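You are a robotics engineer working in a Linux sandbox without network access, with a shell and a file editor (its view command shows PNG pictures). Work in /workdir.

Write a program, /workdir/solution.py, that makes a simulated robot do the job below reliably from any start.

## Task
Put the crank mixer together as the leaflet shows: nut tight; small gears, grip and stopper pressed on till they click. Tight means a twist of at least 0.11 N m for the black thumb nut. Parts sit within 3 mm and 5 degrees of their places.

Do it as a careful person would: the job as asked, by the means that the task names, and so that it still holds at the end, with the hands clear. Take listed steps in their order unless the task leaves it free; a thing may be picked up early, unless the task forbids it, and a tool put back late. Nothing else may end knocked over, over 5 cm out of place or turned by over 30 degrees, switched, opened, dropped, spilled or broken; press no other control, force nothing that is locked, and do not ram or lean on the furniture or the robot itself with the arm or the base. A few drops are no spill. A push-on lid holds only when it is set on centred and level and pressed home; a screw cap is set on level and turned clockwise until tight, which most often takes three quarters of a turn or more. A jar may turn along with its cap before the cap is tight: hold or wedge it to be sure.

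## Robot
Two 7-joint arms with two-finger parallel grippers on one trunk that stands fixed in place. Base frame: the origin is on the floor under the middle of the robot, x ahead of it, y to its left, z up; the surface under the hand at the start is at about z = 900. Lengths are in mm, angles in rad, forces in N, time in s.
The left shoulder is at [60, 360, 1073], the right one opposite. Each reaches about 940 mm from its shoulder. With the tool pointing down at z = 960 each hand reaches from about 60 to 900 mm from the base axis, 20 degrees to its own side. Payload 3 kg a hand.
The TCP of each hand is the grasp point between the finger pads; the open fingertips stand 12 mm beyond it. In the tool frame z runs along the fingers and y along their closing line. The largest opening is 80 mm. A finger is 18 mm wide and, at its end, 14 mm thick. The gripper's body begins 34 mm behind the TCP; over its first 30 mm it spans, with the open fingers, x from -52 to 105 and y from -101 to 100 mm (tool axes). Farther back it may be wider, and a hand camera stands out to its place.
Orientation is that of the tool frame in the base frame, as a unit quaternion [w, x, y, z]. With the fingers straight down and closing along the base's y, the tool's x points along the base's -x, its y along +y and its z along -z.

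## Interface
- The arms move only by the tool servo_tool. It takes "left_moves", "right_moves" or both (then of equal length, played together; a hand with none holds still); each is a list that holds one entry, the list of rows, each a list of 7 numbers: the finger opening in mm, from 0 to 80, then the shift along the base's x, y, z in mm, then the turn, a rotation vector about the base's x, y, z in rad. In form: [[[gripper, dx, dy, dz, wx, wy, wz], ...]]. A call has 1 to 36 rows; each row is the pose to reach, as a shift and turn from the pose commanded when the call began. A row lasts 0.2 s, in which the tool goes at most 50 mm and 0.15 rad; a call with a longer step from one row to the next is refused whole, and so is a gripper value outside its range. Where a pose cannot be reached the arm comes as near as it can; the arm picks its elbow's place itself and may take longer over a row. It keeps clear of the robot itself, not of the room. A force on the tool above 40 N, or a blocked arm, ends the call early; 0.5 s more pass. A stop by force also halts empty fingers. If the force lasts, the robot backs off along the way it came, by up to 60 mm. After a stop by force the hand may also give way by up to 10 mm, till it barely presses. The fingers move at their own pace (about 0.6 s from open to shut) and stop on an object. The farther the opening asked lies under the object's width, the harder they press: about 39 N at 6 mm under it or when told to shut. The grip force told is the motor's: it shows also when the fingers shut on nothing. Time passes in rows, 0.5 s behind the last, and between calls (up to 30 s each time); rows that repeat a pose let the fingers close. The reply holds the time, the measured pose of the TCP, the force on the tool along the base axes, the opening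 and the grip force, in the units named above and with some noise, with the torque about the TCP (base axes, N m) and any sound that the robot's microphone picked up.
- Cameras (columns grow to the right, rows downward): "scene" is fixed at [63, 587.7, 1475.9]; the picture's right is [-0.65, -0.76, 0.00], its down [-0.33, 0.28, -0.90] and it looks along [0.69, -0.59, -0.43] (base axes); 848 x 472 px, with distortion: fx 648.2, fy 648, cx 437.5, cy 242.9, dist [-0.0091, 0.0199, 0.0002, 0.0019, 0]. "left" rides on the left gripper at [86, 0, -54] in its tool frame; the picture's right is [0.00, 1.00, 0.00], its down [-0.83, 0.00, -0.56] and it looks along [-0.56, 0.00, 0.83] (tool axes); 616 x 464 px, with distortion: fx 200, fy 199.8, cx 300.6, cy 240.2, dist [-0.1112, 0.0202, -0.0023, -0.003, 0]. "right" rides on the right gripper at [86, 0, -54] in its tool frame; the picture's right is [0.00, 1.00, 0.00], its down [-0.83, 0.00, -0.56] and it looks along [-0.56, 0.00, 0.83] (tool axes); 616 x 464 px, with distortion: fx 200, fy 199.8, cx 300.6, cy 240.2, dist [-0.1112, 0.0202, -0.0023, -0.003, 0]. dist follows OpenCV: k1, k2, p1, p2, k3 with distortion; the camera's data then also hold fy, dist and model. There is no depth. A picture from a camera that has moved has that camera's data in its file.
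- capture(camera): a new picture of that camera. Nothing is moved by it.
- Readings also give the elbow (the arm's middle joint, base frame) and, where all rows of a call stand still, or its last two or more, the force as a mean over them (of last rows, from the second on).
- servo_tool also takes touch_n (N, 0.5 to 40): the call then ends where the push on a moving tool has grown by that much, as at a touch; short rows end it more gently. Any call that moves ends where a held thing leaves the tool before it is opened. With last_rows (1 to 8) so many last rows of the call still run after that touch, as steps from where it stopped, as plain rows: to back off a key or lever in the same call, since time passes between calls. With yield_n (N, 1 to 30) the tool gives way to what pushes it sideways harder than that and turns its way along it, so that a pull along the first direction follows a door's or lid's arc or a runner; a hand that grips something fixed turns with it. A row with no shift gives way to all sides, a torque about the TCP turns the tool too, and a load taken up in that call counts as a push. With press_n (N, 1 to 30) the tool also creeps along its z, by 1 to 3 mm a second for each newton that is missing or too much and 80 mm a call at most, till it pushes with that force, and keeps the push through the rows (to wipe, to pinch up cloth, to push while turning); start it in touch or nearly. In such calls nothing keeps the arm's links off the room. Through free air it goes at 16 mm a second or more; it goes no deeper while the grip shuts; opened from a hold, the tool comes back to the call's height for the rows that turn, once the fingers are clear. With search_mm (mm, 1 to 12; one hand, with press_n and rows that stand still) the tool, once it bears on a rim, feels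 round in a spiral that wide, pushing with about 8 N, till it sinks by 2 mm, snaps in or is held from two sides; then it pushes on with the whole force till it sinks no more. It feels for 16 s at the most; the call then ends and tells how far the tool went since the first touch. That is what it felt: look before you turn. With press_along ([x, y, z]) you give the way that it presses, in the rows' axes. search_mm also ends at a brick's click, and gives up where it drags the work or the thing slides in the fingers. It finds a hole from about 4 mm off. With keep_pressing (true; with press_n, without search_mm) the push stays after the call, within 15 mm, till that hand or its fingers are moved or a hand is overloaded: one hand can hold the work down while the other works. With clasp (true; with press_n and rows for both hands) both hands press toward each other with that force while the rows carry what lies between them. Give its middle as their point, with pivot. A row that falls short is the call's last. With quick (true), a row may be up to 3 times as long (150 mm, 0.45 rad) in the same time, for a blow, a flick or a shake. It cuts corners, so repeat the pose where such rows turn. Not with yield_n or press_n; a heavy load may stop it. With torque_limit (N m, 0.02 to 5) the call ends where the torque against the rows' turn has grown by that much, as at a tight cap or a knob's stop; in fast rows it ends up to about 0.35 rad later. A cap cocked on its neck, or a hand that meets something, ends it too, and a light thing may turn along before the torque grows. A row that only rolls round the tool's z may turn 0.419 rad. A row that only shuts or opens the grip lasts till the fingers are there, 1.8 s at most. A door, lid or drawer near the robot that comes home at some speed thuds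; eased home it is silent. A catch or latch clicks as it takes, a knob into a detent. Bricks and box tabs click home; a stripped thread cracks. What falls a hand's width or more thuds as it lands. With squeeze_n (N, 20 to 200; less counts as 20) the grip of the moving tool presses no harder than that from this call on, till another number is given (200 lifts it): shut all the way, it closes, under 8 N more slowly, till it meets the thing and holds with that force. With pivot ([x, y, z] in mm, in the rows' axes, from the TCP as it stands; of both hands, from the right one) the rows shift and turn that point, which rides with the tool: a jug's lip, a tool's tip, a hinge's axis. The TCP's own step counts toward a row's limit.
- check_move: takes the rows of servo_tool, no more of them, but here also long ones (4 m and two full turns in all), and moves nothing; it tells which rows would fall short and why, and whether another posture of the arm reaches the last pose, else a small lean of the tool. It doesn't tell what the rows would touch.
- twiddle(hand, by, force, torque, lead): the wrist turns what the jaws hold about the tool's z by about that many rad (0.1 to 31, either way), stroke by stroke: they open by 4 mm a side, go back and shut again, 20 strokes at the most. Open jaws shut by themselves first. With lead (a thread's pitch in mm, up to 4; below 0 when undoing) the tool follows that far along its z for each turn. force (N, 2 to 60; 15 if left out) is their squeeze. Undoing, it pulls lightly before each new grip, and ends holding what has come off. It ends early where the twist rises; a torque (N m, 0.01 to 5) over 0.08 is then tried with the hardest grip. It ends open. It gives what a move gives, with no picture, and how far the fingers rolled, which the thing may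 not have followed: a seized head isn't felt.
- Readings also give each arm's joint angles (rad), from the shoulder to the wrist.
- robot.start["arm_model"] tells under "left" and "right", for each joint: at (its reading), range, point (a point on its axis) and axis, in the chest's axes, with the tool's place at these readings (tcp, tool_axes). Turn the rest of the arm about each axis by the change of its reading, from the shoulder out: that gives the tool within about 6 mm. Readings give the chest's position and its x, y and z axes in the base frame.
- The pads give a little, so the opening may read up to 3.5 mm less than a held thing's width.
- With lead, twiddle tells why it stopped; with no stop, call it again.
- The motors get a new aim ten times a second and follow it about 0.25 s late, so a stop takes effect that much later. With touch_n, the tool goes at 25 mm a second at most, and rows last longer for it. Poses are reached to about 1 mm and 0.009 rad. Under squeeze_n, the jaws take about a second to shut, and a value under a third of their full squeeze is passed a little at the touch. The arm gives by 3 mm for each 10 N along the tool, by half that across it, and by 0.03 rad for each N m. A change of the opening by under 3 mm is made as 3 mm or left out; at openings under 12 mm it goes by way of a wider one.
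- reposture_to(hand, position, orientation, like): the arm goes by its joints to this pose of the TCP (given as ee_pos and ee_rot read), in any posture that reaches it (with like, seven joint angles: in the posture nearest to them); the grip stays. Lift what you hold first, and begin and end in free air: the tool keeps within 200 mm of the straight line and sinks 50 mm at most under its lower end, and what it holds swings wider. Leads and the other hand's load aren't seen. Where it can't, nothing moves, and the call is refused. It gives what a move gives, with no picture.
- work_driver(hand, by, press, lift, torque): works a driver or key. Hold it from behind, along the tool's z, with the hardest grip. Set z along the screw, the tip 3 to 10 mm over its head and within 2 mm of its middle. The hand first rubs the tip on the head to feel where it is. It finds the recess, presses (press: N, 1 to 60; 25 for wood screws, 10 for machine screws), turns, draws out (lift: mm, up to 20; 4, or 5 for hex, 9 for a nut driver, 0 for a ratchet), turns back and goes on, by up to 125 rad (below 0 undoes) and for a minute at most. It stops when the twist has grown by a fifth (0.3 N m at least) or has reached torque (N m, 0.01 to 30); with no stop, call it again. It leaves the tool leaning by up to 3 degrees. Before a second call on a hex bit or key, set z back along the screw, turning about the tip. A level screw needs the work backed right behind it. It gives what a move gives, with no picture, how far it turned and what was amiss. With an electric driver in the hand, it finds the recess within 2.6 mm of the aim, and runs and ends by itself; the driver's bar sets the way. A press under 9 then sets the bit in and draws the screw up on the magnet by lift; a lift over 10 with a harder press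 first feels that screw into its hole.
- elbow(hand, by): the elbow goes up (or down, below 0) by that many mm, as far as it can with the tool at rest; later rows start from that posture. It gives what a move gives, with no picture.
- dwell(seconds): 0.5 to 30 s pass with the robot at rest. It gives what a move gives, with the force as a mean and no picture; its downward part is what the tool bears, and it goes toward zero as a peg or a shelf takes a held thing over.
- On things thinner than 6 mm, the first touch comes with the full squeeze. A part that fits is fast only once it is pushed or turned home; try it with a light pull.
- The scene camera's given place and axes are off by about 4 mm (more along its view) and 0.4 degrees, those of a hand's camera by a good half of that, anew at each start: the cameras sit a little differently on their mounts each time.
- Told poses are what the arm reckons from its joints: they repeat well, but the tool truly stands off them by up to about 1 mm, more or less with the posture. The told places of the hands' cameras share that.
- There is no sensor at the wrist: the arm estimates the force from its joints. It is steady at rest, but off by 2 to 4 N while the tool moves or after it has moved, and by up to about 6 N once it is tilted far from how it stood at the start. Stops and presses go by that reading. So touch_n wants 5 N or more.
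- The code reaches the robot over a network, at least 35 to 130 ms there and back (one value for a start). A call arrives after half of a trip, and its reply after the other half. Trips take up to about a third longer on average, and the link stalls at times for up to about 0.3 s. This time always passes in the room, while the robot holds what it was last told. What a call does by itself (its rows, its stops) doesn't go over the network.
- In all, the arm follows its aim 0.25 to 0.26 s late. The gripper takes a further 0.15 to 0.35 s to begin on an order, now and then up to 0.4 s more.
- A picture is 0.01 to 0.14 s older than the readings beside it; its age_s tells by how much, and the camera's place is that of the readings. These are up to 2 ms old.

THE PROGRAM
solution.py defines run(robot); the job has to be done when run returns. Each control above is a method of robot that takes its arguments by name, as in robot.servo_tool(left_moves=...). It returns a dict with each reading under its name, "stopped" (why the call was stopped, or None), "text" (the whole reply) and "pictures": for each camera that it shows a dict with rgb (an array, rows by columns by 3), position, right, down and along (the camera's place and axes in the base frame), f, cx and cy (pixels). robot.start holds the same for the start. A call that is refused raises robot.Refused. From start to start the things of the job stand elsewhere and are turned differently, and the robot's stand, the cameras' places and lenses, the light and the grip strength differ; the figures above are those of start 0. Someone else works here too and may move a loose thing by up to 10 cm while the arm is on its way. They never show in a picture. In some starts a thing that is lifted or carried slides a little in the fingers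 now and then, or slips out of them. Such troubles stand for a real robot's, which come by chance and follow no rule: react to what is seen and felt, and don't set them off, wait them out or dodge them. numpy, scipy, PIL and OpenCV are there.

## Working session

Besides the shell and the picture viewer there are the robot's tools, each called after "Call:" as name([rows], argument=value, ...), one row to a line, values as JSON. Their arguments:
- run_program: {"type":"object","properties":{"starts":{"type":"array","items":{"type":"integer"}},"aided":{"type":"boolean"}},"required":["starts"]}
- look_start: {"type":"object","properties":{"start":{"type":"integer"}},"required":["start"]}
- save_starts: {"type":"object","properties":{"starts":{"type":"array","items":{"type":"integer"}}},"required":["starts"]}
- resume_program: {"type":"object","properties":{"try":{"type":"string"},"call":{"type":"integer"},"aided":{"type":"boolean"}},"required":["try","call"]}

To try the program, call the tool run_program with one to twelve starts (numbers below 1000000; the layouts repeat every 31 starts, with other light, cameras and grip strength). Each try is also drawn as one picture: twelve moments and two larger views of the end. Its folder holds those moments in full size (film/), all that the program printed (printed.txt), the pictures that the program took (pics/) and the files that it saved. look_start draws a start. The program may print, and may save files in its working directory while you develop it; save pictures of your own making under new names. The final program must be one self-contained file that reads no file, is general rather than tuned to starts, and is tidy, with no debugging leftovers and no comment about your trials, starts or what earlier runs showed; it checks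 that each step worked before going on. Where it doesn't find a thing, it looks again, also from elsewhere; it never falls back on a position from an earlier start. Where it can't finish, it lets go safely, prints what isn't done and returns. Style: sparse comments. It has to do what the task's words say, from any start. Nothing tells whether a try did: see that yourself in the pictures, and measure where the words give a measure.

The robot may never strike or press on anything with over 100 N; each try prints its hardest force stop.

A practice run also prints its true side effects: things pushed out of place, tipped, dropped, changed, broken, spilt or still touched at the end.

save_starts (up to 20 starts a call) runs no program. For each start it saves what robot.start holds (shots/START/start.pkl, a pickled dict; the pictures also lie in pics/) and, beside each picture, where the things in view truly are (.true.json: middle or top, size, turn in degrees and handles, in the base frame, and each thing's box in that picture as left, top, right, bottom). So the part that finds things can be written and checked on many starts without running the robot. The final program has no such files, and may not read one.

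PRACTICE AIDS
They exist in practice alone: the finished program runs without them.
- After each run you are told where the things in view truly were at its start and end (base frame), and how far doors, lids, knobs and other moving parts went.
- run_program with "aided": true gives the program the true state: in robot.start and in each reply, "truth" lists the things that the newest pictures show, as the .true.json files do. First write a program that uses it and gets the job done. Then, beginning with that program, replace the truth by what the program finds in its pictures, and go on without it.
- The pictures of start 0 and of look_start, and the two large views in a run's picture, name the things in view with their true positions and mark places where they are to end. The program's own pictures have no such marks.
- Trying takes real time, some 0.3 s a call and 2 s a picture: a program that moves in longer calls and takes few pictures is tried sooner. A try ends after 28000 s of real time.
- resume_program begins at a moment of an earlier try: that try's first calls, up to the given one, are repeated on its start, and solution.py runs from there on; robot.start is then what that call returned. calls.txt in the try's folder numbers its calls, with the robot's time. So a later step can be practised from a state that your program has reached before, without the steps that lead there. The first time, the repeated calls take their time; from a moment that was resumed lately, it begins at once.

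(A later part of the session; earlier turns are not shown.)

```bash
cd /workdir && sed -n 1,360p src/d_job.py
```

```text
# ---------------------------------------------------------------- the job

TILTS = (0.0, 0.15, 0.3, -0.15, -0.3, -0.5, -0.7)
HEADINGS = np.arange(24) * np.pi / 12
THREAD, LEAD = 7.5, 1.25
LID_PLAY = np.radians(5.5)  # how far the beaters let the lid turn on the jar


class Part:
    """seat: its foot in the finished mixer. entry, release: heights of its foot just before it meets its pin or hole,
    and where it is let go. grip: the TCP's height over its foot. width: what the jaws then read."""

    def __init__(self, shape, seat, entry, release, grip, width, across=False, clicks=False):
        self.shape, self.seat, self.entry, self.release = shape, Pose(seat), entry, release
        self.grip, self.width, self.across, self.clicks = grip, width, across, clicks
        self.opening = min(79.0, width + 20)
        self.pose = self.held = self.reference = None
        self.fitted = self.done = False


def leaflet():
    return [Part(BEATER, (0, -PIN_Y, 9), 43, 9, 78.5, 10.8), Part(BEATER, (0, PIN_Y, 9), 43, 9, 78.5, 10.8),
            Part(LID, (0, 0, 85), 114, 85, 40, 7.2),
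            Part(PINION, (0, -PIN_Y, 98), 114, 104.2, 18, 15, clicks=True),
            Part(PINION, (0, PIN_Y, 98), 114, 104.2, 18, 15, clicks=True),
            Part(WHEEL, (0, 0, 97), 145, 97, 30.5, 13),
            Part(COVER, (0, 0, 97), 145, 97, 15, 57.4, across=True),
            Part(CRANK, (0, 0, 114), 145, 114.5, 14, 23, across=True),
            Part(NUT, (0, 0, 127.5), 145, 127.5 + THREAD, 16, 21),
            Part(GRIP, (0, -THROW, 122), 145, 123.7, 29, 20.7, clicks=True),
            Part(STOPPER, (FILLER_X, 0, 90), 104, 91, 23, 19.7, clicks=True)]


class Job:
    def __init__(self, robot):
        self.robot = robot
        self.arms = [Arm(robot, 'left'), Arm(robot, 'right')]
        self.parts = leaflet()
        self.lid, self.crank, self.grip, self.stopper = (
            next(part for part in self.parts if part.shape is shape) for shape in (LID, CRANK, GRIP, STOPPER))
        self.board = self.active = self.load = None
        self.base = None  # the jar's foot, turned as the lid once that is on
        self.lid_turn = self.crank_turn = 0.0
        self.pegs = []

    # ------------------------------------------------------------ what stands where

    def seat(self, part):
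        swung = self.crank_turn if part in (self.crank, self.grip) else 0.0
        return self.base @ upright(0, 0, 0, swung) @ part.seat

    def things(self, *without):
        found = [(JAR, self.base)] if self.base and JAR not in without else []
        for part in self.parts:
            pose = self.seat(part) if part.fitted else self.active.tool @ part.held if part.held else part.pose
            if pose and part not in without:
                found.append((part.shape, pose))
        return found

    def obstacles(self, wall=True):
        things = self.things(self.load) + [(PEG, peg) for peg in self.pegs]
        things += [(GLASS, self.base)] if self.base and wall else []
        return np.vstack([np.zeros((0, 3))] + [pose(shape.cloud) for shape, pose in things])

    def apart(self, shape, pose, others):
        return all(norm((pose(shape.middle) - place(other.middle))[:2]) > 0.7 * (shape.girth + other.girth)
                   for other, place in others)

    # ------------------------------------------------------------ looking

    def prepare(self):
        for arm in self.arms:
            arm.calibrate([])
        self.board = Board([arm.first_view for arm in self.arms])
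        views = []
        for arm in self.arms:
            self.feel_board(arm)
            mine = self.overview(arm, 0)
            arm.calibrate(mine)
            views += mine
        self.survey(views)

    def feel_board(self, arm):
        """Touches the board near a front corner; both arms then reckon its height alike."""
        board = self.board
        spots = board.spots(10, 30)
        corner = np.array([board.low[0], board.middle[1] + arm.side * (board.high[1] - board.middle[1])])
        room = np.array([norm(board.clutter - spot[:2]).min(initial=50) for spot in spots])
        cost = norm(spots[:, :2] - corner) - 10 * room
        self.use(arm)
        for _ in range(3):
            spot = spots[cost.argmin()]
            cost[norm(spots - spot) < 50] = np.inf
            stance = np.r_[spot + TIP * UP, 0, 0]
            arm.opening = 0
            arm.go(raised(stance, 130), raised(stance, 60))
            touched = arm.go(raised(stance, -15), touch_n=6)
            felt = arm.tool.p[2] - TIP
            arm.go(raised(stance, 130))
            if touched and abs(felt - board.top) < 12 and arm is self.arms[0]:
                board.top = felt
                return
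            if touched and abs(felt - board.top) < 3:
                arm.bias, arm.trust = board.top - felt, 0
                return
        raise Trouble('the board is not felt where it is seen')

    def overview(self, arm, round_):
        vantages = ([(-45, 280, 0), (-45, 90, 0)], [(0, 250, -0.9), (-20, 40, 0.9)], [(-110, 330, 0.5), (-110, 140, -0.4)])
        self.use(arm)
        arm.opening = 80
        views = []
        for dx, dy, heading in vantages[round_]:
            x, y = self.board.middle + (dx, arm.side * dy)
            self.travel(arm, np.array([x, y, self.board.top + 205, arm.side * heading, 0]))
            views.append(arm.look())
        return views

    def survey(self, views=()):
        """Finds the mixer and the loose parts, looking from further places while something is missing."""
        views = list(views)
        for round_ in range(3):
            if round_ or not views:
                views += [view for arm in self.arms for view in self.overview(arm, round_)]
            missing = self.take_stock(views)
            if not missing:
                return
        raise Trouble('not found: ' + ', '.join(missing))

    def take_stock(self, views):
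        def best_of(shape, z, others, count):
            rated = []
            for pose in (pose for view in views for pose in find_painted(shape, view, self.board, z, others)[:3]):
                seen = sorted(views, key=lambda view: norm(view.eye - pose.p))[:3]
                scores = sorted(likeness(view, shape, pose, others) for view in seen)
                rated.append((np.mean(scores[1:]), seen[:2], pose))
            chosen = []
            for score, seen, pose in sorted(rated, key=lambda rating: -rating[0]):
                if score > 0.45 and len(chosen) < count and self.apart(shape, pose, others + [(shape, p) for p in chosen]):
                    chosen.append(settle(shape, pose, seen, others))
            return chosen

        loose = [part for part in self.parts if not part.fitted]
        for part in loose:
            part.pose = None
        shape, height = (LID, self.lid.seat.p[2]) if self.lid.fitted else (JAR, 0)
        found = best_of(shape, self.board.top + height, [], 1)
        if not found:
            return ['mixer jar']
        self.rebase(found[0])
        for shape in (LID, COVER, CRANK, WHEEL, GRIP, PINION, NUT, STOPPER, BEATER):
            wanted = [part for part in loose if part.shape is shape]
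            if wanted and shape is BEATER:
                found = [pose for pose in find_beaters(views, self.board, self.things())
                         if quality(BEATER, pose, views, self.things()) > 0.09][:len(wanted)]
                self.pegs += [pose for pose in found if all(norm(pose.p - peg.p) > 10 for peg in self.pegs)]
            elif wanted:
                found = best_of(shape, self.board.top, self.things(), len(wanted))
            for part, pose in zip(wanted, sorted(found, key=lambda pose: norm(pose.p - self.base.p))):
                part.pose = pose
        return [part.shape.name for part in loose if not part.pose]

    def rebase(self, pose):
        """Takes the jar's or the fitted lid's pose as the mixer's. The jar looks the same after a half turn."""
        before = self.base.yaw if self.base else 0.0
        yaw = pose.yaw if self.lid.fitted else before + wrap(pose.yaw - before, np.pi)
        self.base = upright(*pose.p[:2], self.board.top, yaw)

    def track_mixer(self, view):
        """Updates the mixer's pose from a close picture; gives how far it was off."""
        before = self.base
        if self.lid.fitted:
            shape, pose, others = LID, self.seat(self.lid), self.things(self.lid)
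        else:
            shape, pose, others = JAR, self.base, self.things(JAR)
        hidden = self.lid.held is not None
        pose = settle(shape, pose, [view], others, reach=3.5, swing=0 if hidden else 0.12)
        note('track', shape, pose, view, others)  # DEV
        if likeness(view, shape, pose, others) < 0.45 or quality(shape, pose, [view], others) < 0.12:
            found = find_painted(shape, view, self.board, pose.p[2], self.things(JAR, *[p for p in self.parts if p.fitted]))
            if hidden or not found or norm(found[0].p - before.p) > 130 or quality(shape, found[0], [view]) < 0.15:
                raise Lost('the mixer is not where it was')
            pose = found[0]
        self.rebase(pose)
        return norm(self.base.p - before.p)

    def track_crank(self, view):
        others = self.things(self.crank, self.grip if self.grip.fitted else None)
        seat = self.base @ self.crank.seat
        pose = settle(CRANK, seat @ upright(0, 0, 0, self.crank_turn), [view], others, reach=0.8, swing=0.7)
        note('crank', CRANK, pose, view, others)  # DEV
        if quality(CRANK, pose, [view], others) < 0.12:
            raise Trouble('the crank is not seen on the mixer')
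        pin = self.base.inv()(pose((0, -THROW, 0)))
        self.crank_turn = np.arctan2(pin[0], -pin[1])

    def track_part(self, part, view):
        """Updates a loose part's pose from a close picture; gives how far it was off."""
        shape, before, others = part.shape, part.pose, self.things(part)
        if shape is BEATER:
            found = [settle(shape, before, [view], others, reach=4, swing=QUARTER / 2)]
            found = [pose for pose in found if quality(shape, pose, [view], others) > 0.12]
        else:
            found = [pose for pose in find_painted(shape, view, self.board, before.p[2], others)
                     if likeness(view, shape, pose, others) > 0.55 and self.apart(shape, pose, others)]
        if not found:
            raise Lost('it is not where it was')
        part.pose = min(found, key=lambda pose: norm(pose.p - before.p))
        note('part', shape, part.pose, view, others)  # DEV
        return norm(part.pose.p - before.p)

    def seen_in_hand(self, part, view, held, loose):
        """The held part's pose in the tool's frame, and how well it fits. loose: it may have slid a good way."""
        shape, tool = part.shape, view.tool
        pads = tool.moved(tool.R @ (0, 0, 4))
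        pose = tool @ held
        if loose:
            poses = [pads @ Pose(R=turn((0, pitch, 0))) @ pads.inv() @ pose for pitch in around(0.36, 1 / shape.span)]
            pose = scan(shape, poses, lattice(around(4, 0.8), [0], np.arange(-2, 9)) @ tool.R.T, [view])
        spin = 0.02 if shape.period else 1e-4
        pose = refine(shape, pose, [view], (1, 0.3, 1, 1e-4, 0.05, spin) if loose else (1, 0.3, 0.02, 1e-4, 1e-4, spin),
                      frame=pads)
        return tool.inv() @ pose, quality(shape, pose, [view])

    def track_hold(self, part, view):
        """Follows the part if it slides in the fingers, by comparing with how it looked when it was gripped."""
        held, looked, fit = part.reference
        steady, steady_fit = self.seen_in_hand(part, view, looked, False)
        slid, slid_fit = self.seen_in_hand(part, view, looked, True)
        has_slid = steady_fit < 0.8 * fit and slid_fit > steady_fit + 0.05
        part.held = (slid if has_slid else steady) @ looked.inv() @ held
        note_hold(part, view, fit, steady_fit, slid_fit, steady, slid, has_slid)  # DEV
        return has_slid

    # ------------------------------------------------------------ planning

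    def rated(self, arm, stances, opening, cloud, least, rise, heading):
        """Those of the stances that the arm can take and leave upward, with their costs, cheapest first."""
        found = []
        for stance in stances:
            stance = arm.unwound(stance)
            if stance is None or max(arm.stretch(stance), arm.stretch(raised(stance, rise))) > arm.REACH:
                continue
            body = tool_at(stance)(BODY.corners)
            room = min(clearance(stance, opening, cloud), body[:, 2].min() - self.board.top - 2)
            overhang = body[:, 0].max() - self.board.high[0]
            if room >= least and overhang < 75:
                found.append((15 / min(room + 3, 15) + 4 * abs(stance[4]) + 0.3 * abs(stance[3] - heading) +
                              max(0, overhang - 30) / 10 + max(0, arm.stretch(stance) - 690) / 20, stance))
        return sorted(found, key=lambda option: option[0])

    def grasps(self, arm, part, pose, tilts, cloud):
        headings = pose.yaw + np.array([QUARTER, -QUARTER]) if part.across else HEADINGS
        stances = [np.r_[pose((0, 0, part.grip + tip_depth(tilt) - TIP)), heading, tilt]
                   for heading in headings for tilt in tilts]
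        return self.rated(arm, stances, part.opening, cloud, 2.5, 35, arm.stance[3])

    def placings(self, arm, part, held, goal, cloud, rise, heading):
        """Ways to hold the part upright at the goal, turned as the goal where that shows."""
        if part.shape.period > QUARTER:
            facing = (tool_at(carrying(held, goal.p, 0)) @ held).yaw
            headings = goal.yaw - facing + np.arange(0, 2 * np.pi - 0.1, part.shape.period)
        else:
            headings = heading + HEADINGS
        stances = [carrying(held, goal.p, h) for h in headings]
        return self.rated(arm, stances, part.width + 10, cloud, 0.3, rise, heading)

    def fittings(self, arm, part, held, cloud, heading):
        goal = self.seat(part).moved((part.release - part.seat.p[2]) * UP)
        return self.placings(arm, part, held, goal, cloud, self.clear_height(part) - part.release, heading)

    def clear_height(self, part):
        """The height over the board at which the part's foot passes over the mixer as it now is."""
        tops = [other.seat.p[2] + other.shape.height for other in self.parts if other.fitted]
        return max(part.entry, max(tops + [GLASS.height]) + 7)

    def plan(self, part, pose):
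        """The arm and the grasp with which a part standing at this pose can be fitted, or None."""
        before, part.pose = part.pose, pose
        cloud, best = self.obstacles(), (np.inf, None)
        part.pose = before
        for arm in self.arms:
            for cost, stance in self.grasps(arm, part, pose, TILTS[:1] if part.shape is NUT else TILTS, cloud):
                cost += 0.5 * (arm is not self.active)
                if cost > best[0] - 1:
                    break
                for more, _ in self.fittings(arm, part, tool_at(stance).inv() @ pose, cloud, stance[3])[:1]:
                    best = min(best, (cost + more, (arm, stance)), key=lambda option: option[0])
        return best[1]

    def free_spot(self, arm, part, held, near):
        """A stance for putting the part down where there is room and from where it can be fitted, or None."""
        others = self.things(part) + [(PEG, peg) for peg in self.pegs]
        spots = self.board.spots(20, part.shape.radius + 15)
        for shape, pose in others:
            spots = spots[norm((spots - pose.p)[:, :2]) > shape.radius + part.shape.radius + (50 if shape is JAR else 15)]
        spots = spots[[arm.stretch(carrying(held, spot + 40 * UP, 0)) < arm.REACH for spot in spots]]
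        cloud = self.obstacles()
        for spot in spots[np.argsort(norm((spots - near)[:, :2]))][:40]:
            pose = Pose(spot, self.base.R)
            for _, stance in self.placings(arm, part, held, pose, cloud, 35, arm.stance[3])[:1]:
                if self.plan(part, pose):
                    return stance
        return None

    # ------------------------------------------------------------ moving

    def use(self, arm):
        if self.active not in (None, arm):
            self.park(self.active)
        self.active = arm

    def park(self, arm):
        self.travel(arm, np.array([480, 330 * arm.side, COUNTER + 300, -0.3 * arm.side, 0]))

    def travel(self, arm, goal, descend=True):
        """Up, across over everything in between, and down to the goal."""
        start, cloud = arm.stance, self.obstacles()
        hang = tip_depth(max(abs(start[4]), abs(goal[4])))
        if self.load:
            hang = max(hang, start[2] - (arm.tool @ self.load.held)(self.load.shape.corners)[:, 2].min())
        level = cloud[off_path(cloud, start, goal) < 135, 2].max(initial=self.board.top + 40) + 9 + hang
        up, over = (raised(stance, max(0, level - stance[2])) for stance in (start, goal))
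        arm.go(up, over, goal) if descend else arm.go(up, over)

    def close_on(self, arm, stance, width):
        """Lowers the open fingers round something and shuts them."""
        if arm.go(stance, touch_n=10) and arm.tool.p[2] > stance[2] + 2:
            raise Lost('the fingers met something on their way down')
        arm.jaws(0)
        if abs(arm.width - width) > min(3.5, width / 2):
            arm.jaws(min(79, max(width, arm.width) + 15))
            raise Lost('the fingers did not close on it')

    def let_go(self, arm, opening, rise=30):
        arm.ease()
        arm.jaws(opening)
        if self.load:
            self.load.held, self.load = None, None
        arm.go(raised(arm.stance, rise))

    def pick(self, arm, part, stance):
        self.use(arm)
        arm.opening = part.opening
        planned, lift = part.pose, max(part.shape.height + 30 - part.grip, 25)
        self.travel(arm, raised(stance, lift), descend=False)
        view = arm.look()
        if self.track_part(part, view) > 8 or not self.mixer_stays(view):
            raise Trouble('something has been moved')
        stance[:2] += (part.pose.p - planned.p)[:2]
        arm.go(raised(stance, lift))
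        if self.track_part(part, arm.look()) > 8:
            raise Trouble('it has been moved')
        stance[:2] = part.pose.p[:2]
        stance[3] += wrap(part.pose.yaw - planned.yaw, np.pi) * part.across
        arm.go(raised(stance, lift - 12))
        self.close_on(arm, stance, part.width)
```

```bash
cd /workdir && sed -n 360,700p src/d_job.py
```

```text
        # The fingers centre the part, and square it if it has flat sides.
        held = arm.tool.inv() @ part.pose
        level = tool_at(np.r_[0, 0, 0, stance[3:]])
        yaw = stance[3] + QUARTER + np.pi * round((part.pose.yaw - stance[3] - QUARTER) / np.pi)
        part.held = Pose(held.p * (1, 0, 1), level.R.T @ (turn(UP * yaw) if part.shape is COVER else part.pose.R))
        self.load, arm.holding, arm.clicked = part, True, False
        part.reference = (part.held, *self.seen_in_hand(part, arm.look(), part.held, False))

    def mixer_stays(self, view):
        """False if the picture shows plainly that the jar is no longer in its place."""
        shape, pose = (LID, self.seat(self.lid)) if self.lid.fitted else (JAR, self.base)
        rim = pose(circle(50, shape.middle[2]))
        shown = view.shows(rim, self.things(JAR, self.lid if self.lid.fitted else None))
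        if shown.mean() > 0.5 and sample(view.paints[shape.paint], view.pixel(rim[shown])).mean() < 0.35:
            raise Lost('the mixer is not where it was')
        return True

    def put_down(self, arm, part, stance):
        self.travel(arm, raised(stance, 30))
        self.track_hold(part, arm.look())
        foot = (tool_at(stance) @ part.reference[0]).p if part.shape is not BEATER else part.pose.p
        stance = carrying(part.held, np.r_[foot[:2], self.board.top], stance[3])
        arm.go(raised(stance, 27))
        if not self.lower(arm, stance) and part.shape is BEATER:
            raise Trouble('it does not go back on its peg')
        pose = arm.tool @ part.held
        part.pose = upright(*pose.p[:2], self.board.top, pose.yaw)
        self.let_go(arm, part.width + 12, part.shape.height + 20 - part.grip + TIP)

    def lower(self, arm, stance, onto=True):
        """Lowers the load till it rests, feeling for the hole if it is held up; says whether it arrived."""
        stance = stance.copy()
        for force in (7, 11, 12):
            if force == 12:
                arm.press(8, search_mm=3)
                stance[:2] = arm.tool.p[:2]
            arm.go(raised(stance, -2.5 * onto), touch_n=force)
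            trace('lower', arm, arm.tool.p[2] - stance[2])  # DEV
            if arm.tool.p[2] - stance[2] < 2.2:
                return True
        return False

    def bring_over(self, arm, part):
        """Carries the part to just above its seat, and gives the stance in which it is let go."""
        def aim():
            options = self.fittings(arm, part, part.held, self.obstacles(), arm.stance[3])
            if not options:
                raise Trouble('there is no way to its seat with this hold')
            return options[0][1]

        clear = self.clear_height(part)
        for _ in range(3):
            self.travel(arm, raised(aim(), clear - part.release), descend=False)
            if self.check_aim(arm, part) < 8:
                break
        else:
            raise Lost('the mixer does not stay in place')
        if arm.stance[2] - aim()[2] > part.entry - part.release + 12:
            arm.go(raised(aim(), clear - part.release), raised(aim(), part.entry - part.release))
            self.check_aim(arm, part)
        stance = aim()
        arm.go(raised(stance, part.entry - part.release))
        return stance

    def check_aim(self, arm, part):
        view = arm.look()
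        if self.track_hold(part, view) and part.shape is NUT:
            raise Trouble('it has slid in the fingers')
        moved = self.track_mixer(view)
        if part is self.grip:
            self.track_crank(view)
        return moved

    def fit(self, part):
        self.place_jar()
        plan = self.plan(part, part.pose)
        if not plan:
            self.shift(part)
            plan = self.plan(part, part.pose)
        if not plan:
            raise Trouble('no hand can bring it to its seat')
        arm, stance = plan
        trace(f'plan {part.shape.name} {stance.round(2)}', arm)  # DEV
        self.pick(arm, part, stance)
        for _ in range(2):
            stance = self.bring_over(arm, part)
            note_aim(part, self.seat(part), arm)  # DEV
            if self.lower(arm, stance, onto=part.shape is not PINION):
                break
            arm.go(raised(arm.stance, 12))
        else:
            raise Trouble('it does not go onto its seat')
        part.fitted = True
        if part.shape is NUT:
            self.tighten(arm, part)
        self.let_go(arm, min(79, part.width + 10), part.shape.height + 22 - part.grip + TIP)

    def shift(self, part):
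        """Moves a part that stands awkwardly to a spot from where it can be fitted."""
        cloud = self.obstacles()
        options = [(cost, arm, stance) for arm in self.arms
                   for cost, stance in self.grasps(arm, part, part.pose, TILTS, cloud)]
        for _, arm, stance in sorted(options, key=lambda option: option[0])[:6]:
            goal = self.free_spot(arm, part, tool_at(stance).inv() @ part.pose, part.pose.p)
            if goal is not None:
                self.pick(arm, part, stance)
                return self.put_down(arm, part, goal)

    def place_jar(self, tries=3):
        """Slides the open jar to where both hands work over it, and have room beside it, if it doesn't stand so."""
        if self.lid.fitted or not tries:
            return
        here = self.base.p
        spots = np.vstack([here, self.board.spots(4, JAR.radius + 10)])
        cost = norm(spots - here)
        for arm in self.arms:
            cost += 40 * np.maximum(0, norm((spots - arm.shoulder)[:, :2]) - 738)
        for part in self.parts:
            if not part.fitted and part.shape is not BEATER:
                cost += 4 * np.maximum(0, 128 - norm(spots - part.pose.p))
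        cloud = self.obstacles(wall=False)
        cloud = cloud[norm((cloud - here)[:, :2]) > JAR.radius + 1]
        free = (i for i in np.argsort(cost) if not i or off_path(cloud, here, spots[i]).min() > JAR.radius + 2)
        best = next(free)
        if cost[0] - cost[best] > 100:
            self.drag_jar(spots[best])
            self.place_jar(tries - 1)

    def drag_jar(self, goal):
        cloud, options = self.obstacles(wall=False), []
        way = np.r_[goal - self.base.p, 0, 0]
        stances = [np.r_[self.base.p + turn(UP * a) @ (58.5, 0, 82), a + side, 0]
                   for a in HEADINGS for side in (QUARTER, -QUARTER)]
        for arm in self.arms:
            options += [(cost, arm, stance) for cost, stance in self.rated(arm, stances, 34, cloud, 4, 40, arm.stance[3])
                        if self.rated(arm, [stance + way], 34, cloud, 4, 40, 0)]
        if not options:
            raise Trouble('the jar is out of reach')
        _, arm, stance = min(options, key=lambda option: option[0])
        self.use(arm)
        arm.opening = 34
        self.travel(arm, raised(stance, 45), descend=False)
        before = self.base.p
        if self.track_mixer(arm.look()) > 8:
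            return
        stance[:3] += self.base.p - before
        arm.go(raised(stance, 28))
        self.close_on(arm, stance, 3.2)
        arm.go(stance + np.r_[goal - self.base.p, 0, 0], touch_n=15)
        self.base = self.base.moved((arm.tool.p - stance[:3]) * (1, 1, 0))
        self.let_go(arm, 30, 45)
        self.track_mixer(arm.look())

    def regrip(self, arm, height):
        arm.ease()
        arm.jaws(34)
        top = arm.bearing(self.base.p) + arm.roll_range[1]
        arm.roll(top - arm.stance[3])
        arm.go(np.r_[self.base.p[:2], height, top, 0])
        arm.jaws(0, squeeze_n=36)

    def tighten(self, arm, nut):
        """Spins the nut down its thread, then turns it home while bearing down so that the jar stays put."""
        def room():
            return arm.stance[3] - arm.bearing(self.base.p) - arm.roll_range[0]

        yaw, start = self.base.yaw, arm.tool.p[2]
        self.base = upright(*(arm.tool @ nut.held).p[:2], self.board.top, yaw)
        left = 2 * np.pi * THREAD / LEAD - 1.0
        while left > 0.01:
            stroke = min(left, room())
            arm.roll(-stroke, press_n=4)
            left -= stroke
            trace(f'stroke {left:.1f}', arm, arm.tool.p[2] - start)  # DEV
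            self.regrip(arm, start - THREAD + (left + 1) * LEAD / (2 * np.pi) + 2 * (left < 0.01))
        for step in range(40):
            if room() < 0.5:
                self.regrip(arm, start - THREAD + 2)
            arm.press(18, rows=5 if arm.push < 12 else 1)
            arm.roll(-1.3 if step == 0 else -0.4, rate=0.1, rest=3, press_n=18)
            twists = [arm.twist]
            for _ in range(3):
                arm.roll(-0.06, rest=3, press_n=18)
                twists.append(arm.twist)
            trace(f'tighten {twists}', arm, arm.tool.p[2] - start)  # DEV
            if np.mean(twists) > 0.19:
                break
        else:
            raise Trouble('the nut does not come tight')
        arm.ease()
        arm.jaws(34, squeeze_n=200)
        self.let_go(arm, 34, 30)
        self.track_mixer(arm.look())
        self.lid_turn = float(np.clip(self.lid_turn + wrap(self.base.yaw - yaw), -LID_PLAY, LID_PLAY))

    def press_home(self, part):
        """Presses on the part's top with the shut fingers till it clicks."""
        arm = self.active
        top = self.seat(part)((0, 0, part.shape.height + TIP))
        stances = [np.r_[top, heading, 0] for heading in arm.stance[3] + HEADINGS]
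        cloud = self.obstacles()
        options = self.rated(arm, stances, 0, cloud[norm((cloud - top)[:, :2]) > 12], 0.5, 10, arm.stance[3])
        if not options:
            raise Trouble('there is no room to press it')
        stance = options[0][1]
        arm.jaws(0)
        self.travel(arm, raised(stance, 12)) if abs(stance[3] - arm.stance[3]) > 0.1 else arm.go(raised(stance, 12))
        arm.go(raised(stance, -4), touch_n=6)
        trace('top', arm, arm.tool.p[2] - stance[2])  # DEV
        if -2 < arm.tool.p[2] - stance[2] < 8:
            for force in (20, 30):
                if not arm.clicked:
                    arm.press(force)
                    trace(f'press {force}', arm, arm.tool.p[2] - stance[2])  # DEV
            if not arm.clicked:
                arm.go(raised(arm.stance, -8), touch_n=6)
        arm.go(raised(stance, 25))
        if not arm.clicked:
            raise Trouble('it did not click')

    def check_fitted(self, part):
        arm = self.active
        view = arm.look()
        self.track_mixer(view)
        if part in (self.crank, self.grip):
            self.track_crank(view)
        seat, others = self.seat(part), self.things(part)
        pose = settle(part.shape, seat, [view], others, reach=3, swing=QUARTER / 2 if part.shape is BEATER else 0.1)
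        note('fitted', part.shape, pose, view, others)  # DEV

    def finish(self, part):
        if part.clicks:
            self.press_home(part)
        self.check_fitted(part)
        part.done = True

    def recover(self, trouble):
        """Frees the hand after a step that failed, and looks afresh where something is not as it was."""
        arm, part = self.active, self.load
        if part and arm.holding and not part.fitted:
            stance = carrying(part.held, part.pose.p, arm.stance[3]) if part.shape is BEATER else \
                self.free_spot(arm, part, part.held, part.pose.p)
            if stance is None:
                raise Trouble('there is no room to put it down')
            self.put_down(arm, part, stance)
        elif part:
            self.let_go(arm, part.opening)
            trouble = Lost()
        if isinstance(trouble, Lost):
            self.survey()

    def assemble(self, part):
        for _ in range(8):
            try:
                if not part.fitted:
                    self.fit(part)
                return self.finish(part)
            except Trouble as trouble:
                print(f'{part.shape.name}: {trouble}')
                self.recover(trouble)
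        raise Trouble(f'the {part.shape.name} could not be fitted')

    def inspect(self):
        arm = self.active
        arm.opening = 40
        x, y = self.base.p[:2] + (15, -15)
        self.travel(arm, np.array([x, y, self.board.top + 178, 0.3, 0]))
        view = arm.look()
        yaw = self.base.yaw
        self.track_mixer(view)
        self.track_crank(view)
        return wrap(self.base.yaw - yaw)

    def swing(self, handle, by):
        """Grips a fitted part and carries it round the mixer's axis."""
        cloud, seat = self.obstacles(), self.seat(handle)
        options = [(cost + (arm is not self.active), arm, stance) for arm in self.arms
                   for cost, stance in self.grasps(arm, handle, seat, TILTS[:3], cloud)]
        if not options:
            raise Trouble(f'the {handle.shape.name} is out of reach')
        _, arm, stance = min(options, key=lambda option: option[0])
        self.use(arm)
        arm.opening = handle.opening
        self.travel(arm, raised(stance, 20))
        self.close_on(arm, stance, handle.width)
        arc = [np.r_[self.base.p + turn(UP * a) @ (stance[:3] - self.base.p), stance[3] + a, stance[4]]
               for a in np.linspace(0, by, 4)[1:]]
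        arm.go(*arc, touch_n=15)
        self.let_go(arm, handle.width + 12, 35)

    def square_up(self):
        """Turning the nut drags the lid and the crank round: they are turned back."""
        self.inspect()
        for _ in range(6):
            trace(f'square lid {np.degrees(self.lid_turn):.1f} crank {np.degrees(self.crank_turn):.1f}', self.active)  # DEV
            if abs(self.lid_turn) > np.radians(1.8):
                self.swing(self.stopper, -self.lid_turn)
            elif abs(self.crank_turn + self.lid_turn / 2) > np.radians(1.8):
                self.swing(self.grip, -self.crank_turn - self.lid_turn / 2)
            else:
                return
            self.lid_turn = float(np.clip(self.lid_turn + self.inspect(), -LID_PLAY, LID_PLAY))
        raise Trouble('the lid and the crank do not stay square')

    def withdraw(self):
        if self.load:
            self.let_go(self.active, self.load.opening)
        if self.active:
            self.park(self.active)


def run(robot):
    job = Job(robot)
    try:
        job.prepare()
        for part in job.parts:
            job.assemble(part)
        job.square_up()
        print('The mixer is assembled.')
    except (Trouble, robot.Refused) as trouble:
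        print(f'Stopped: {trouble}. Not fitted:', ', '.join(part.shape.name for part in job.parts if not part.done) or 'none')
    job.withdraw()
```

```bash
cd /workdir && cat dev/hooks.py dev/build.py dev/t.py; ls runs
```

```text
# DEV hooks
import pickle, time, traceback
np.set_printoptions(precision=2, suppress=True, linewidth=200)
import builtins
_log = open('log.txt', 'w')
def print(*a):
    builtins.print(*a, file=_log, flush=True)
    if a and isinstance(a[0], str) and not a[0].startswith((' ', 'stock')): builtins.print(*a)
_NAMES = {'mixer jar': JAR, 'wire beater': BEATER, 'geared lid': LID, 'large yellow gear': WHEEL, 'gear cover': COVER, 'white crank': CRANK, 'small red gear': PINION, 'black thumb nut': NUT, 'red crank grip': GRIP, 'teal stopper': STOPPER}
_S = {'n': 0, 'clock': 0, 'job': None, 'truth': []}
def _tposes(T):
    out = []
    for t in T:
        if t['name'] in _NAMES and 'yaw' in t:
            s = _NAMES[t['name']]; P = upright(t['centre'][0], t['centre'][1], t['foot_top_z'][0], np.radians(t['yaw'] + 90))
            if s is CRANK: P = P @ Pose((0, 23.5, 0))
            P.t = t; out.append((s, P))
    return out
def _true(shape, pose, T):
    c = [p for s, p in _tposes(T) if s is shape]
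    return min(c, key=lambda p: norm(p.p - pose.p)) if c else None
def _err(shape, pose, T, tool=None):
    t = _true(shape, pose, T)
    if not t: return f'at {pose.p.round(1)} yaw {np.degrees(pose.yaw):.1f}'
    d = pose.p - t.p
    if tool is not None:
        h = tool.R[:, 1]; d = np.array([d[0] * h[1] - d[1] * h[0], d[0] * h[0] + d[1] * h[1], d[2]])
    return f'err {d.round(1)}' + (f' yaw {np.degrees(wrap(pose.yaw - t.yaw, shape.period)):.1f}' if shape.period else '') + (f" tilt {t.t['tilt']}" if t.t['tilt'] > 1 else '')
def note(tag, shape, pose, view, others):
    print(f"   #{view.n} {tag} {shape.name} L{likeness(view, shape, pose, others) if shape.paint != 'metal' else 0:.2f} q{quality(shape, pose, [view], others):.2f}", _err(shape, pose, view.truth, view.tool))
def _six(a, b):
    d = a @ b.inv(); return f'{(a.p - b.p).round(1)} pitch {np.degrees(rotvec(d.R)[1]):.1f}'
def note_hold(part, view, fit, a, b, steady, slid, has):
    print(f"   #{view.n} hold q{fit:.2f} steady q{a:.2f} {_six(steady, part.reference[1])} loose q{b:.2f} {_six(slid, part.reference[1])}", 'SLID' * bool(has), _err(part.shape, view.tool @ part.held, view.truth, view.tool))
def note_aim(part, seat, arm):
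    print('   aim off', ((arm.tool @ part.held).p - seat.p)[:2].round(1), 'stance', arm.stance.round(2))
def trace(tag, arm, v=None):
    print(f" t{_S['clock']:.0f} {arm.name} {tag}" + (f' dz {v:.1f} F{arm.push} w{arm.width}' if v is not None else '') + ' CLICK' * arm.clicked)
_read = Arm.read
def read(self, reply):
    _read(self, reply); _S['clock'] = reply['clock']
    extra = [l for l in reply['text'].split('\n') if not any(l.startswith(k) for k in ('clock', 'left_', 'right_', 'chest', 'left joints', 'right joints', 'head pan')) and 'as much as was asked' not in l]
    if extra and reply['clock'] > 0: print(f"   t{reply['clock']} !", *[e[:200] for e in extra])
Arm.read = read
def look(self):
    rep = self.robot.capture(camera=self.name)
    v = View(rep['pictures'][self.name], self.mount, self.tool, self.width); v.truth = rep.get('truth') or []; v.n = _S['n']
    job = _S['job']; rep['hand'] = (self.tool.p, self.tool.R, self.width); rep['mount'] = (self.mount.p, self.mount.R)
    rep['things'] = [(s.name, p.p, p.R) for s, p in job.things()]; rep['top'] = job.board.top
    rep['load'] = job.load and (job.load.shape.name, job.load.held.p, job.load.held.R)
    pickle.dump(rep, open(f"p{_S['n']:03d}_{self.name}.pkl", 'wb')); _S['n'] += 1
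    return v
Arm.look = look
_stock = Job.take_stock
def take_stock(self, views):
    t = time.process_time(); m = _stock(self, views); T = [t for v in views for t in v.truth]
    print(f'stock top {self.board.top:.1f} bias {self.arms[1].bias:.1f} missing {m} cpu {time.process_time() - t:.0f}:', '; '.join(f'{s.name} {_err(s, p, T)}' for s, p in self.things()))
    return m
Job.take_stock = take_stock
_init = Job.__init__
def init(self, robot):
    _S['job'] = self; _init(self, robot)
Job.__init__ = init
import glob,sys,re
src=''.join(open(f).read() for f in sorted(glob.glob('/workdir/src/[a-z]_*.py')))
if 'final' in sys.argv:
    src=''.join(l for l in src.splitlines(True) if not l.rstrip().endswith('# DEV'))
else:
    src+=open('/workdir/dev/hooks.py').read()
    for f in sys.argv[1:]: src+='\n'+open(f).read()
compile(src,'solution.py','exec')
open('/workdir/solution.py','w').write(src)
print(len(src.splitlines()),'lines')
import json,sys,glob,pickle,time,re
for f in sorted(glob.glob('/workdir/src/[a-z]_*.py')): exec(compile(open(f).read(),f,'exec'))
np.set_printoptions(precision=2,suppress=True,linewidth=200)
NOM=Pose([85.75,0,-54.68],turn(np.radians([-26.8,-26.8,87.08])))
def lv(f,mount=None):
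    r=pickle.load(open(f,'rb')); pic=list(r['pictures'].values())[0]
    if 'hand' in r: p,R,w=r['hand']; tool=Pose(p,R)
    else:
        tool=told_camera(pic)@NOM.inv(); w=80
    if mount is None: mount=Pose(*r['mount']) if 'mount' in r else NOM
    v=View(pic,mount,tool,w); v.truth=r.get('truth',[]); v.name=f.split('/')[-1][:-4]; v.rep=r; return v
NAMES={'mixer jar':JAR,'wire beater':BEATER,'geared lid':LID,'large yellow gear':WHEEL,'gear cover':COVER,'white crank':CRANK,'small red gear':PINION,'black thumb nut':NUT,'red crank grip':GRIP,'teal stopper':STOPPER}
def tposes(T):
    out=[]
    for t in T:
        if t['name'] in NAMES:
            s=NAMES[t['name']]; P=upright(t['centre'][0],t['centre'][1],t['foot_top_z'][0],np.radians(t['yaw']+90))
            if s is CRANK: P=P@Pose((0,24,0))
            out.append((s,P))
    return out
def tile(v,items,size=300,others=(),centre=None,rad=None,raw=False,title=''):
    s,P=items[0]; px=v.pixel(P(s.corners)); c=(px.min(0)+px.max(0))/2 if centre is None else np.array(centre); r=rad or np.ptp(px,axis=0).max()*0.62+4; k=size/(2*r)
    M=np.array([[-k,0,size/2+k*c[0]],[0,-k,size/2+k*c[1]]])
    im=cv2.warpAffine(v.rgb,M,(size,size),flags=cv2.INTER_CUBIC); im=np.clip(im,0,255).astype(np.uint8)[...,::-1].copy()
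    if not raw:
      for i,(s,P) in enumerate(items):
        if s in (FINGER,PALM): pts=s.outline(P.inv()(v.eye))[0]
        else: pts,_=edges_in(v,s,P,others)
        for q in v.pixel(P(pts))@M[:,:2].T+M[:,2]: cv2.circle(im,(int(q[0]*8),int(q[1]*8)),8,[(255,0,0),(255,0,255),(0,255,0)][i%3],-1,cv2.LINE_AA,3)
    cv2.putText(im,title or v.name,(3,12),0,0.42,(0,255,255),1); return im
def sheet(ims,cols,out='pics/m.png'):
    ims=list(ims)
    while len(ims)%cols: ims.append(np.zeros_like(ims[0]))
    cv2.imwrite(out,np.vstack([np.hstack(ims[i:i+cols]) for i in range(0,len(ims),cols)]))
def mt(m): return np.r_[m.p,np.degrees(rotvec(m.R))]
def startview(n,h,mount=NOM):
    r=pickle.load(open(f'shots/{n}/start.pkl','rb'))
    v=View(r['pictures'][h],mount,Pose(r[h+'_ee_pos'],Rotation.from_quat(np.roll(r[h+'_ee_rot'],-1)).as_matrix()),80); v.name=f'{n}{h}'; v.truth=json.load(open(f'shots/{n}/pics/000_{h}.true.json'))['things']; return v
def md(m): return mt(NOM.inv()@m)
class Ax:
    def __init__(s,xr,yr,size=640):
        s.im=np.full((size,size,3),255,np.uint8); s.o=np.array([xr[0],yr[1]]); s.k=np.array([size/(xr[1]-xr[0]),-size/(yr[1]-yr[0])])
        for t in np.arange(-4,4,.25):
            x,y=((t-s.o)*s.k).astype(int); cv2.line(s.im,(x,0),(x,size),(220,)*3); cv2.line(s.im,(0,y),(size,y),(220,)*3); cv2.putText(s.im,str(t),(x,size-3),0,.35,(0,0,0)); cv2.putText(s.im,str(t),(0,y),0,.35,(0,0,0))
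    def plot(s,x,y,*a,c=(0,0,0),ms=2):
        for q in (np.c_[x,y]-s.o)*s.k: cv2.circle(s.im,tuple(map(int,q)),ms-1,c,-1)
def alltruth(n):
    T={}
    for h in ('left','right','scene'):
        for t in json.load(open(f'shots/{n}/pics/000_{h}.true.json'))['things']: T[t['name'],tuple(t['centre'])]=t
    return list(T.values())
COL={'wood':(60,130,190),'red':(0,0,255),'yellow':(0,255,255),'teal':(200,200,0),'white':(255,255,255),'black':(120,0,120)}
def painted(v):
    im=np.zeros(v.rgb.shape,np.uint8)
    for k,c in COL.items(): im[v.paints[k]>0]=c
    return im
def bgr(v): return v.rgb.astype(np.uint8)[...,::-1].copy()
SH={s.name:s for s in (JAR,BEATER,LID,PINION,WHEEL,COVER,CRANK,NUT,GRIP,STOPPER)}
def rv(run,n):
    v=lv(glob.glob(f'runs/{run}/p{n:03d}_*.pkl')[0]); v.things=[(SH[a],Pose(p,R)) for a,p,R in v.rep['things']]; v.T=tposes(v.truth); return v
def tr(v,s): return [p for x,p in v.T if x is s]
002_start1
004_start0
005_start15
006_start15
007_start27
008_start0
009_start0
010_start0
011_start0
012_start0
013_start0
014_start2
014_start3
014_start5
014_start8
015_start2
015_start8
```

View /workdir/start0/pics/000_scene.png

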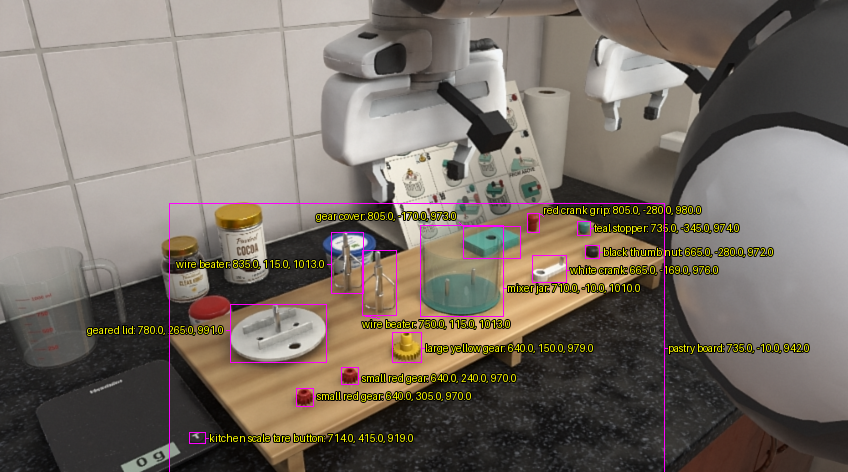

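```bash
cd /workdir && head -c 5000 runs/015_start2/log.txt; ls runs/015_start2 | head -80 | tr '\n' ' '
```

```text
stock top 964.2 bias -0.6 missing [] cpu 11: jar err [-0.  -0.   0.2] yaw -0.1; beater err [ 0.  -0.3  0.2] yaw -0.1; beater err [ 1.  -0.1  0.2] yaw 5.6; lid err [-0.6  0.   0.2] yaw 0.3; small gear err [-0.   0.2  0.2]; small gear err [-0.   0.2  0.2]; large gear err [-0.2  0.4  0.2]; cover err [ 0.3 -0.7  0.2] yaw -0.3; crank err [0.3 0.2 0.2] yaw -0.0; nut err [-0.1 -0.3  0.2]; grip err [-0.2 -1.1  0.2]; stopper err [-0.2 -1.2  0.2]
 t33 left plan beater [ 700.02  164.69 1042.7    -0.26    0.  ]
   #4 part beater L0.00 q0.27 err [-0.3  0.1  0.2] yaw 0.9
   #5 part beater L0.00 q0.26 err [-0.4 -0.1  0.2] yaw 1.0
   #7 hold q0.29 steady q0.42 [-0.2 -0.1  0. ] pitch -0.0 loose q0.42 [-0.7 -0.   0.8] pitch 0.5  err [-0.3 -0.4  0.6] yaw 0.9
   #7 track jar L0.93 q0.47 err [-1.2  0.   0.2] yaw -0.2
   #8 hold q0.29 steady q0.41 [-0.3  0.   0. ] pitch -0.0 loose q0.41 [-1.2  0.   1.5] pitch 1.1  err [-0.3 -0.2  0.9] yaw 1.0
   #8 track jar L0.91 q0.46 err [-1.5  0.2  0.2] yaw 0.0
   aim off [ 0.5 -0.3] stance [ 660.28   14.36 1085.86   -1.57   -0.  ]
 t67 left lower dz 0.1 F4.5 w11.0
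   #9 track jar L0.90 q0.41 err [-1.2  0.1  0.2] yaw -0.0
   #9 fitted beater L0.00 q0.32 err [-0.1  0.3  0.2] yaw 0.4
 t70 left plan beater [ 786.02  164.86 1042.7    -0.26    0.  ]
   #10 part beater L0.00 q0.29 err [0.7 0.1 0.2] yaw 1.2
   #11 part beater L0.00 q0.28 err [0.4 0.2 0.2] yaw 1.0
   #13 hold q0.33 steady q0.39 [-0.3 -0.   0. ] pitch -0.0 loose q0.40 [-0.9 -0.   0.8] pitch 0.4  err [ 0.3 -0.4  0.9] yaw 0.5
   #13 track jar L0.65 q0.37 err [-1.3  0.6  0.2] yaw 0.5
   #14 hold q0.33 steady q0.35 [-0.2 -0.1  0. ] pitch -0.0 loose q0.35 [-2.  -0.1  2.1] pitch -0.6  err [ 1.  -0.5  0.6] yaw 0.3
   #14 track jar L0.57 q0.38 err [-1.8 -0.4  0.2] yaw -0.0
   aim off [-0.3  0.3] stance [ 659.66   69.22 1085.29   -1.57   -0.  ]
 t89 left lower dz -0.0 F5.2 w11.0
   #15 track jar L0.51 q0.37 err [-1.5 -0.   0.2] yaw -0.3
   #15 fitted beater L0.00 q0.26 err [-0.1  0.2  0.2] yaw 0.8
 t92 left plan lid [ 729.4   315.03 1004.2    -1.57    0.  ]
   #16 part lid L0.97 q0.72 err [-0.3 -0.1  0.2] yaw -0.1
   #17 part lid L0.94 q0.70 err [-0.1  0.1  0.2] yaw -0.3
   #19 hold q0.62 steady q0.53 [-0.  0.  0.] pitch 0.0 loose q0.54 [-0.2 -0.   0.7] pitch 0.6  err [-0.1  0.2  0.7] yaw -0.6
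   #19 track jar L0.30 q0.47 err [-0.3  0.4  0.2] yaw -0.5
lid: the mixer is not where it was
   #20 hold q0.62 steady q0.58 [-0.1  0.   0. ] pitch 0.0 loose q0.59 [-0.2 -0.   0.7] pitch 0.6  err [-0.4  0.4  0.8] yaw -0.2
 t116 left lower dz 0.2 F5.2 w7.2
stock top 964.2 bias -0.6 missing [] cpu 10: jar err [-0.1  0.5  0.2] yaw 54.0; beater err [21.8 11.7  0.2] yaw 39.0; beater err [-21.9 -10.6   0.2] yaw 40.0; lid err [-0.5  0.3  0.2] yaw 0.4; small gear err [-0.1  0.3  0.2]; small gear err [-0.   0.2  0.2]; large gear err [-0.2  0.4  0.2]; cover err [-0.2 -0.8  0.2] yaw -0.2; crank err [0.1 0.1 0.2] yaw -0.1; nut err [-0.4 -0.4  0.2]; grip err [-0.7 -1.1  0.2]; stopper err [-0.6 -1.1  0.2]
 t132 left plan lid [ 726.46  315.3  1004.2     0.      0.  ]
   #25 part lid L0.96 q0.69 err [-0.2  0.5  0.2] yaw 0.1
   #26 part lid L0.96 q0.67 err [-0.3  0.5  0.2] yaw 0.1
   #28 hold q0.64 steady q0.58 [ 0.1 -0.1  0. ] pitch 0.0 loose q0.58 [ 0.  -0.1  0.2] pitch -0.1  err [-0.9 -0.6  0.3] yaw 0.0
   #28 track jar L0.44 q0.52 err [ 1.4 -0.2  0.2] yaw 53.8
lid: the mixer is not where it was
   #29 hold q0.64 steady q0.61 [ 0.1 -0.1  0. ] pitch 0.0 loose q0.61 [ 0.1 -0.1  0.1] pitch 0.0  err [-0.1 -0.3  0.2] yaw 0.3
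 t167 left lower dz -0.1 F6.2 w7.2
stock top 964.2 bias -0.6 missing [] cpu 9: jar err [0.1 0.3 0.2] yaw -52.0; beater err [ 21.4 -10.1   0.2] yaw 24.0; beater err [-21.2  10.7   0.2] yaw 23.0; lid err [-0.9  0.2  0.2] yaw 0.1; small gear err [-0.3  0.5  0.2]; small gear err [-0.2  0.3  0.2]; large gear err [-0.3  0.6  0.2]; cover err [ 0.  -0.3  0.2] yaw -0.2; crank err [0.2 0.4 0.2] yaw -0.0; nut err [-0.1  0.   0.2]; grip err [-0.4 -0.7  0.2]; stopper err [-0.2 -0.7  0.2]
 t182 left plan lid [ 727.11  315.18 1004.2    -0.26    0.  ]
   #34 part lid L0.94 q0.69 err [-0.6  0.4  0.2] yaw -0.1
   #35 part lid L0.95 q0.68 err [-0.5  0.4  0.2] yaw 0.0
   #37 hold q0.64 steady q0.57 [ 0.2 -0.1  0. ] pitch -0.0 loose q0.57 [ 0.1 -0.1  0.3] pitch -0.1  err [-0.5  0.1  0.2] yaw -0.5
   #37 track jar L0.46 q0.47 err [ 1.3 -0.1  0.2] yaw -52.3
   aim off [0.6 0.4] stance [ 661.01   41.45 1117.92    1.03    0.  ]
 t212 left lower dz 15.9 F0.4 w7.2
 t213 left lower dz 15.9 F0.4 w7.2
   t230.4 ! the left tool went since the first touch: [-3.1, -0.1, 0.0]
 t232 left lower dz 15.6 F0.2 w7.2
   #38 hold q0.64 steady q0.57 [ 0.2 -0.1  0. ] pitch 0.0 loose q0.57 [ 0.2 -0.1  0.1] pitch 0.0  err [-0.3  0.6  0.6] yaw -0.1
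   #38 track jar L0.05 q0.51 err [ 5.7 -0.3  0.2] yaw -51.9
lid: the mixer is not where it was
   #39 hold q0.64 steady q0.62 [ 0.2 -0.1  0. ] pitch 0.0 loose q0.62 [ 0.2 -0.1  0. ] pitch 0.1  err [ 0.1 -0.1 -0.4] yaw -0.3
 t241 left lower dz -0.3 F4.1 calls.txt film film.png log.txt p000_left.pkl p001_left.pkl p002_right.pkl p003_right.pkl p004_left.pkl p005_left.pkl p006_left.pkl p007_left.pkl p008_left.pkl p009_left.pkl p010_left.pkl p011_left.pkl p012_left.pkl p013_left.pkl p014_left.pkl p015_left.pkl p016_left.pkl p017_left.pkl p018_left.pkl p019_left.pkl p020_left.pkl p021_left.pkl p022_left.pkl p023_right.pkl p024_right.pkl p025_left.pkl p026_left.pkl p027_left.pkl p028_left.pkl p029_left.pkl p030_left.pkl p031_left.pkl p032_right.pkl p033_right.pkl p034_left.pkl p035_left.pkl p036_left.pkl p037_left.pkl p038_left.pkl p039_left.pkl p040_left.pkl p041_left.pkl p042_right.pkl p043_right.pkl p044_left.pkl p045_left.pkl p046_left.pkl p047_left.pkl p048_left.pkl p049_left.pkl p050_left.pkl p051_right.pkl p052_right.pkl p053_left.pkl p054_left.pkl p055_left.pkl p056_left.pkl p057_left.pkl p058_left.pkl p059_left.pkl p060_right.pkl p061_right.pkl p062_left.pkl p063_left.pkl p064_left.pkl p065_left.pkl p066_left.pkl p067_left.pkl p068_left.pkl p069_right.pkl p070_right.pkl p071_left.pkl p072_left.pkl p073_left.pkl p074_left.pkl p075_left.pkl 
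```

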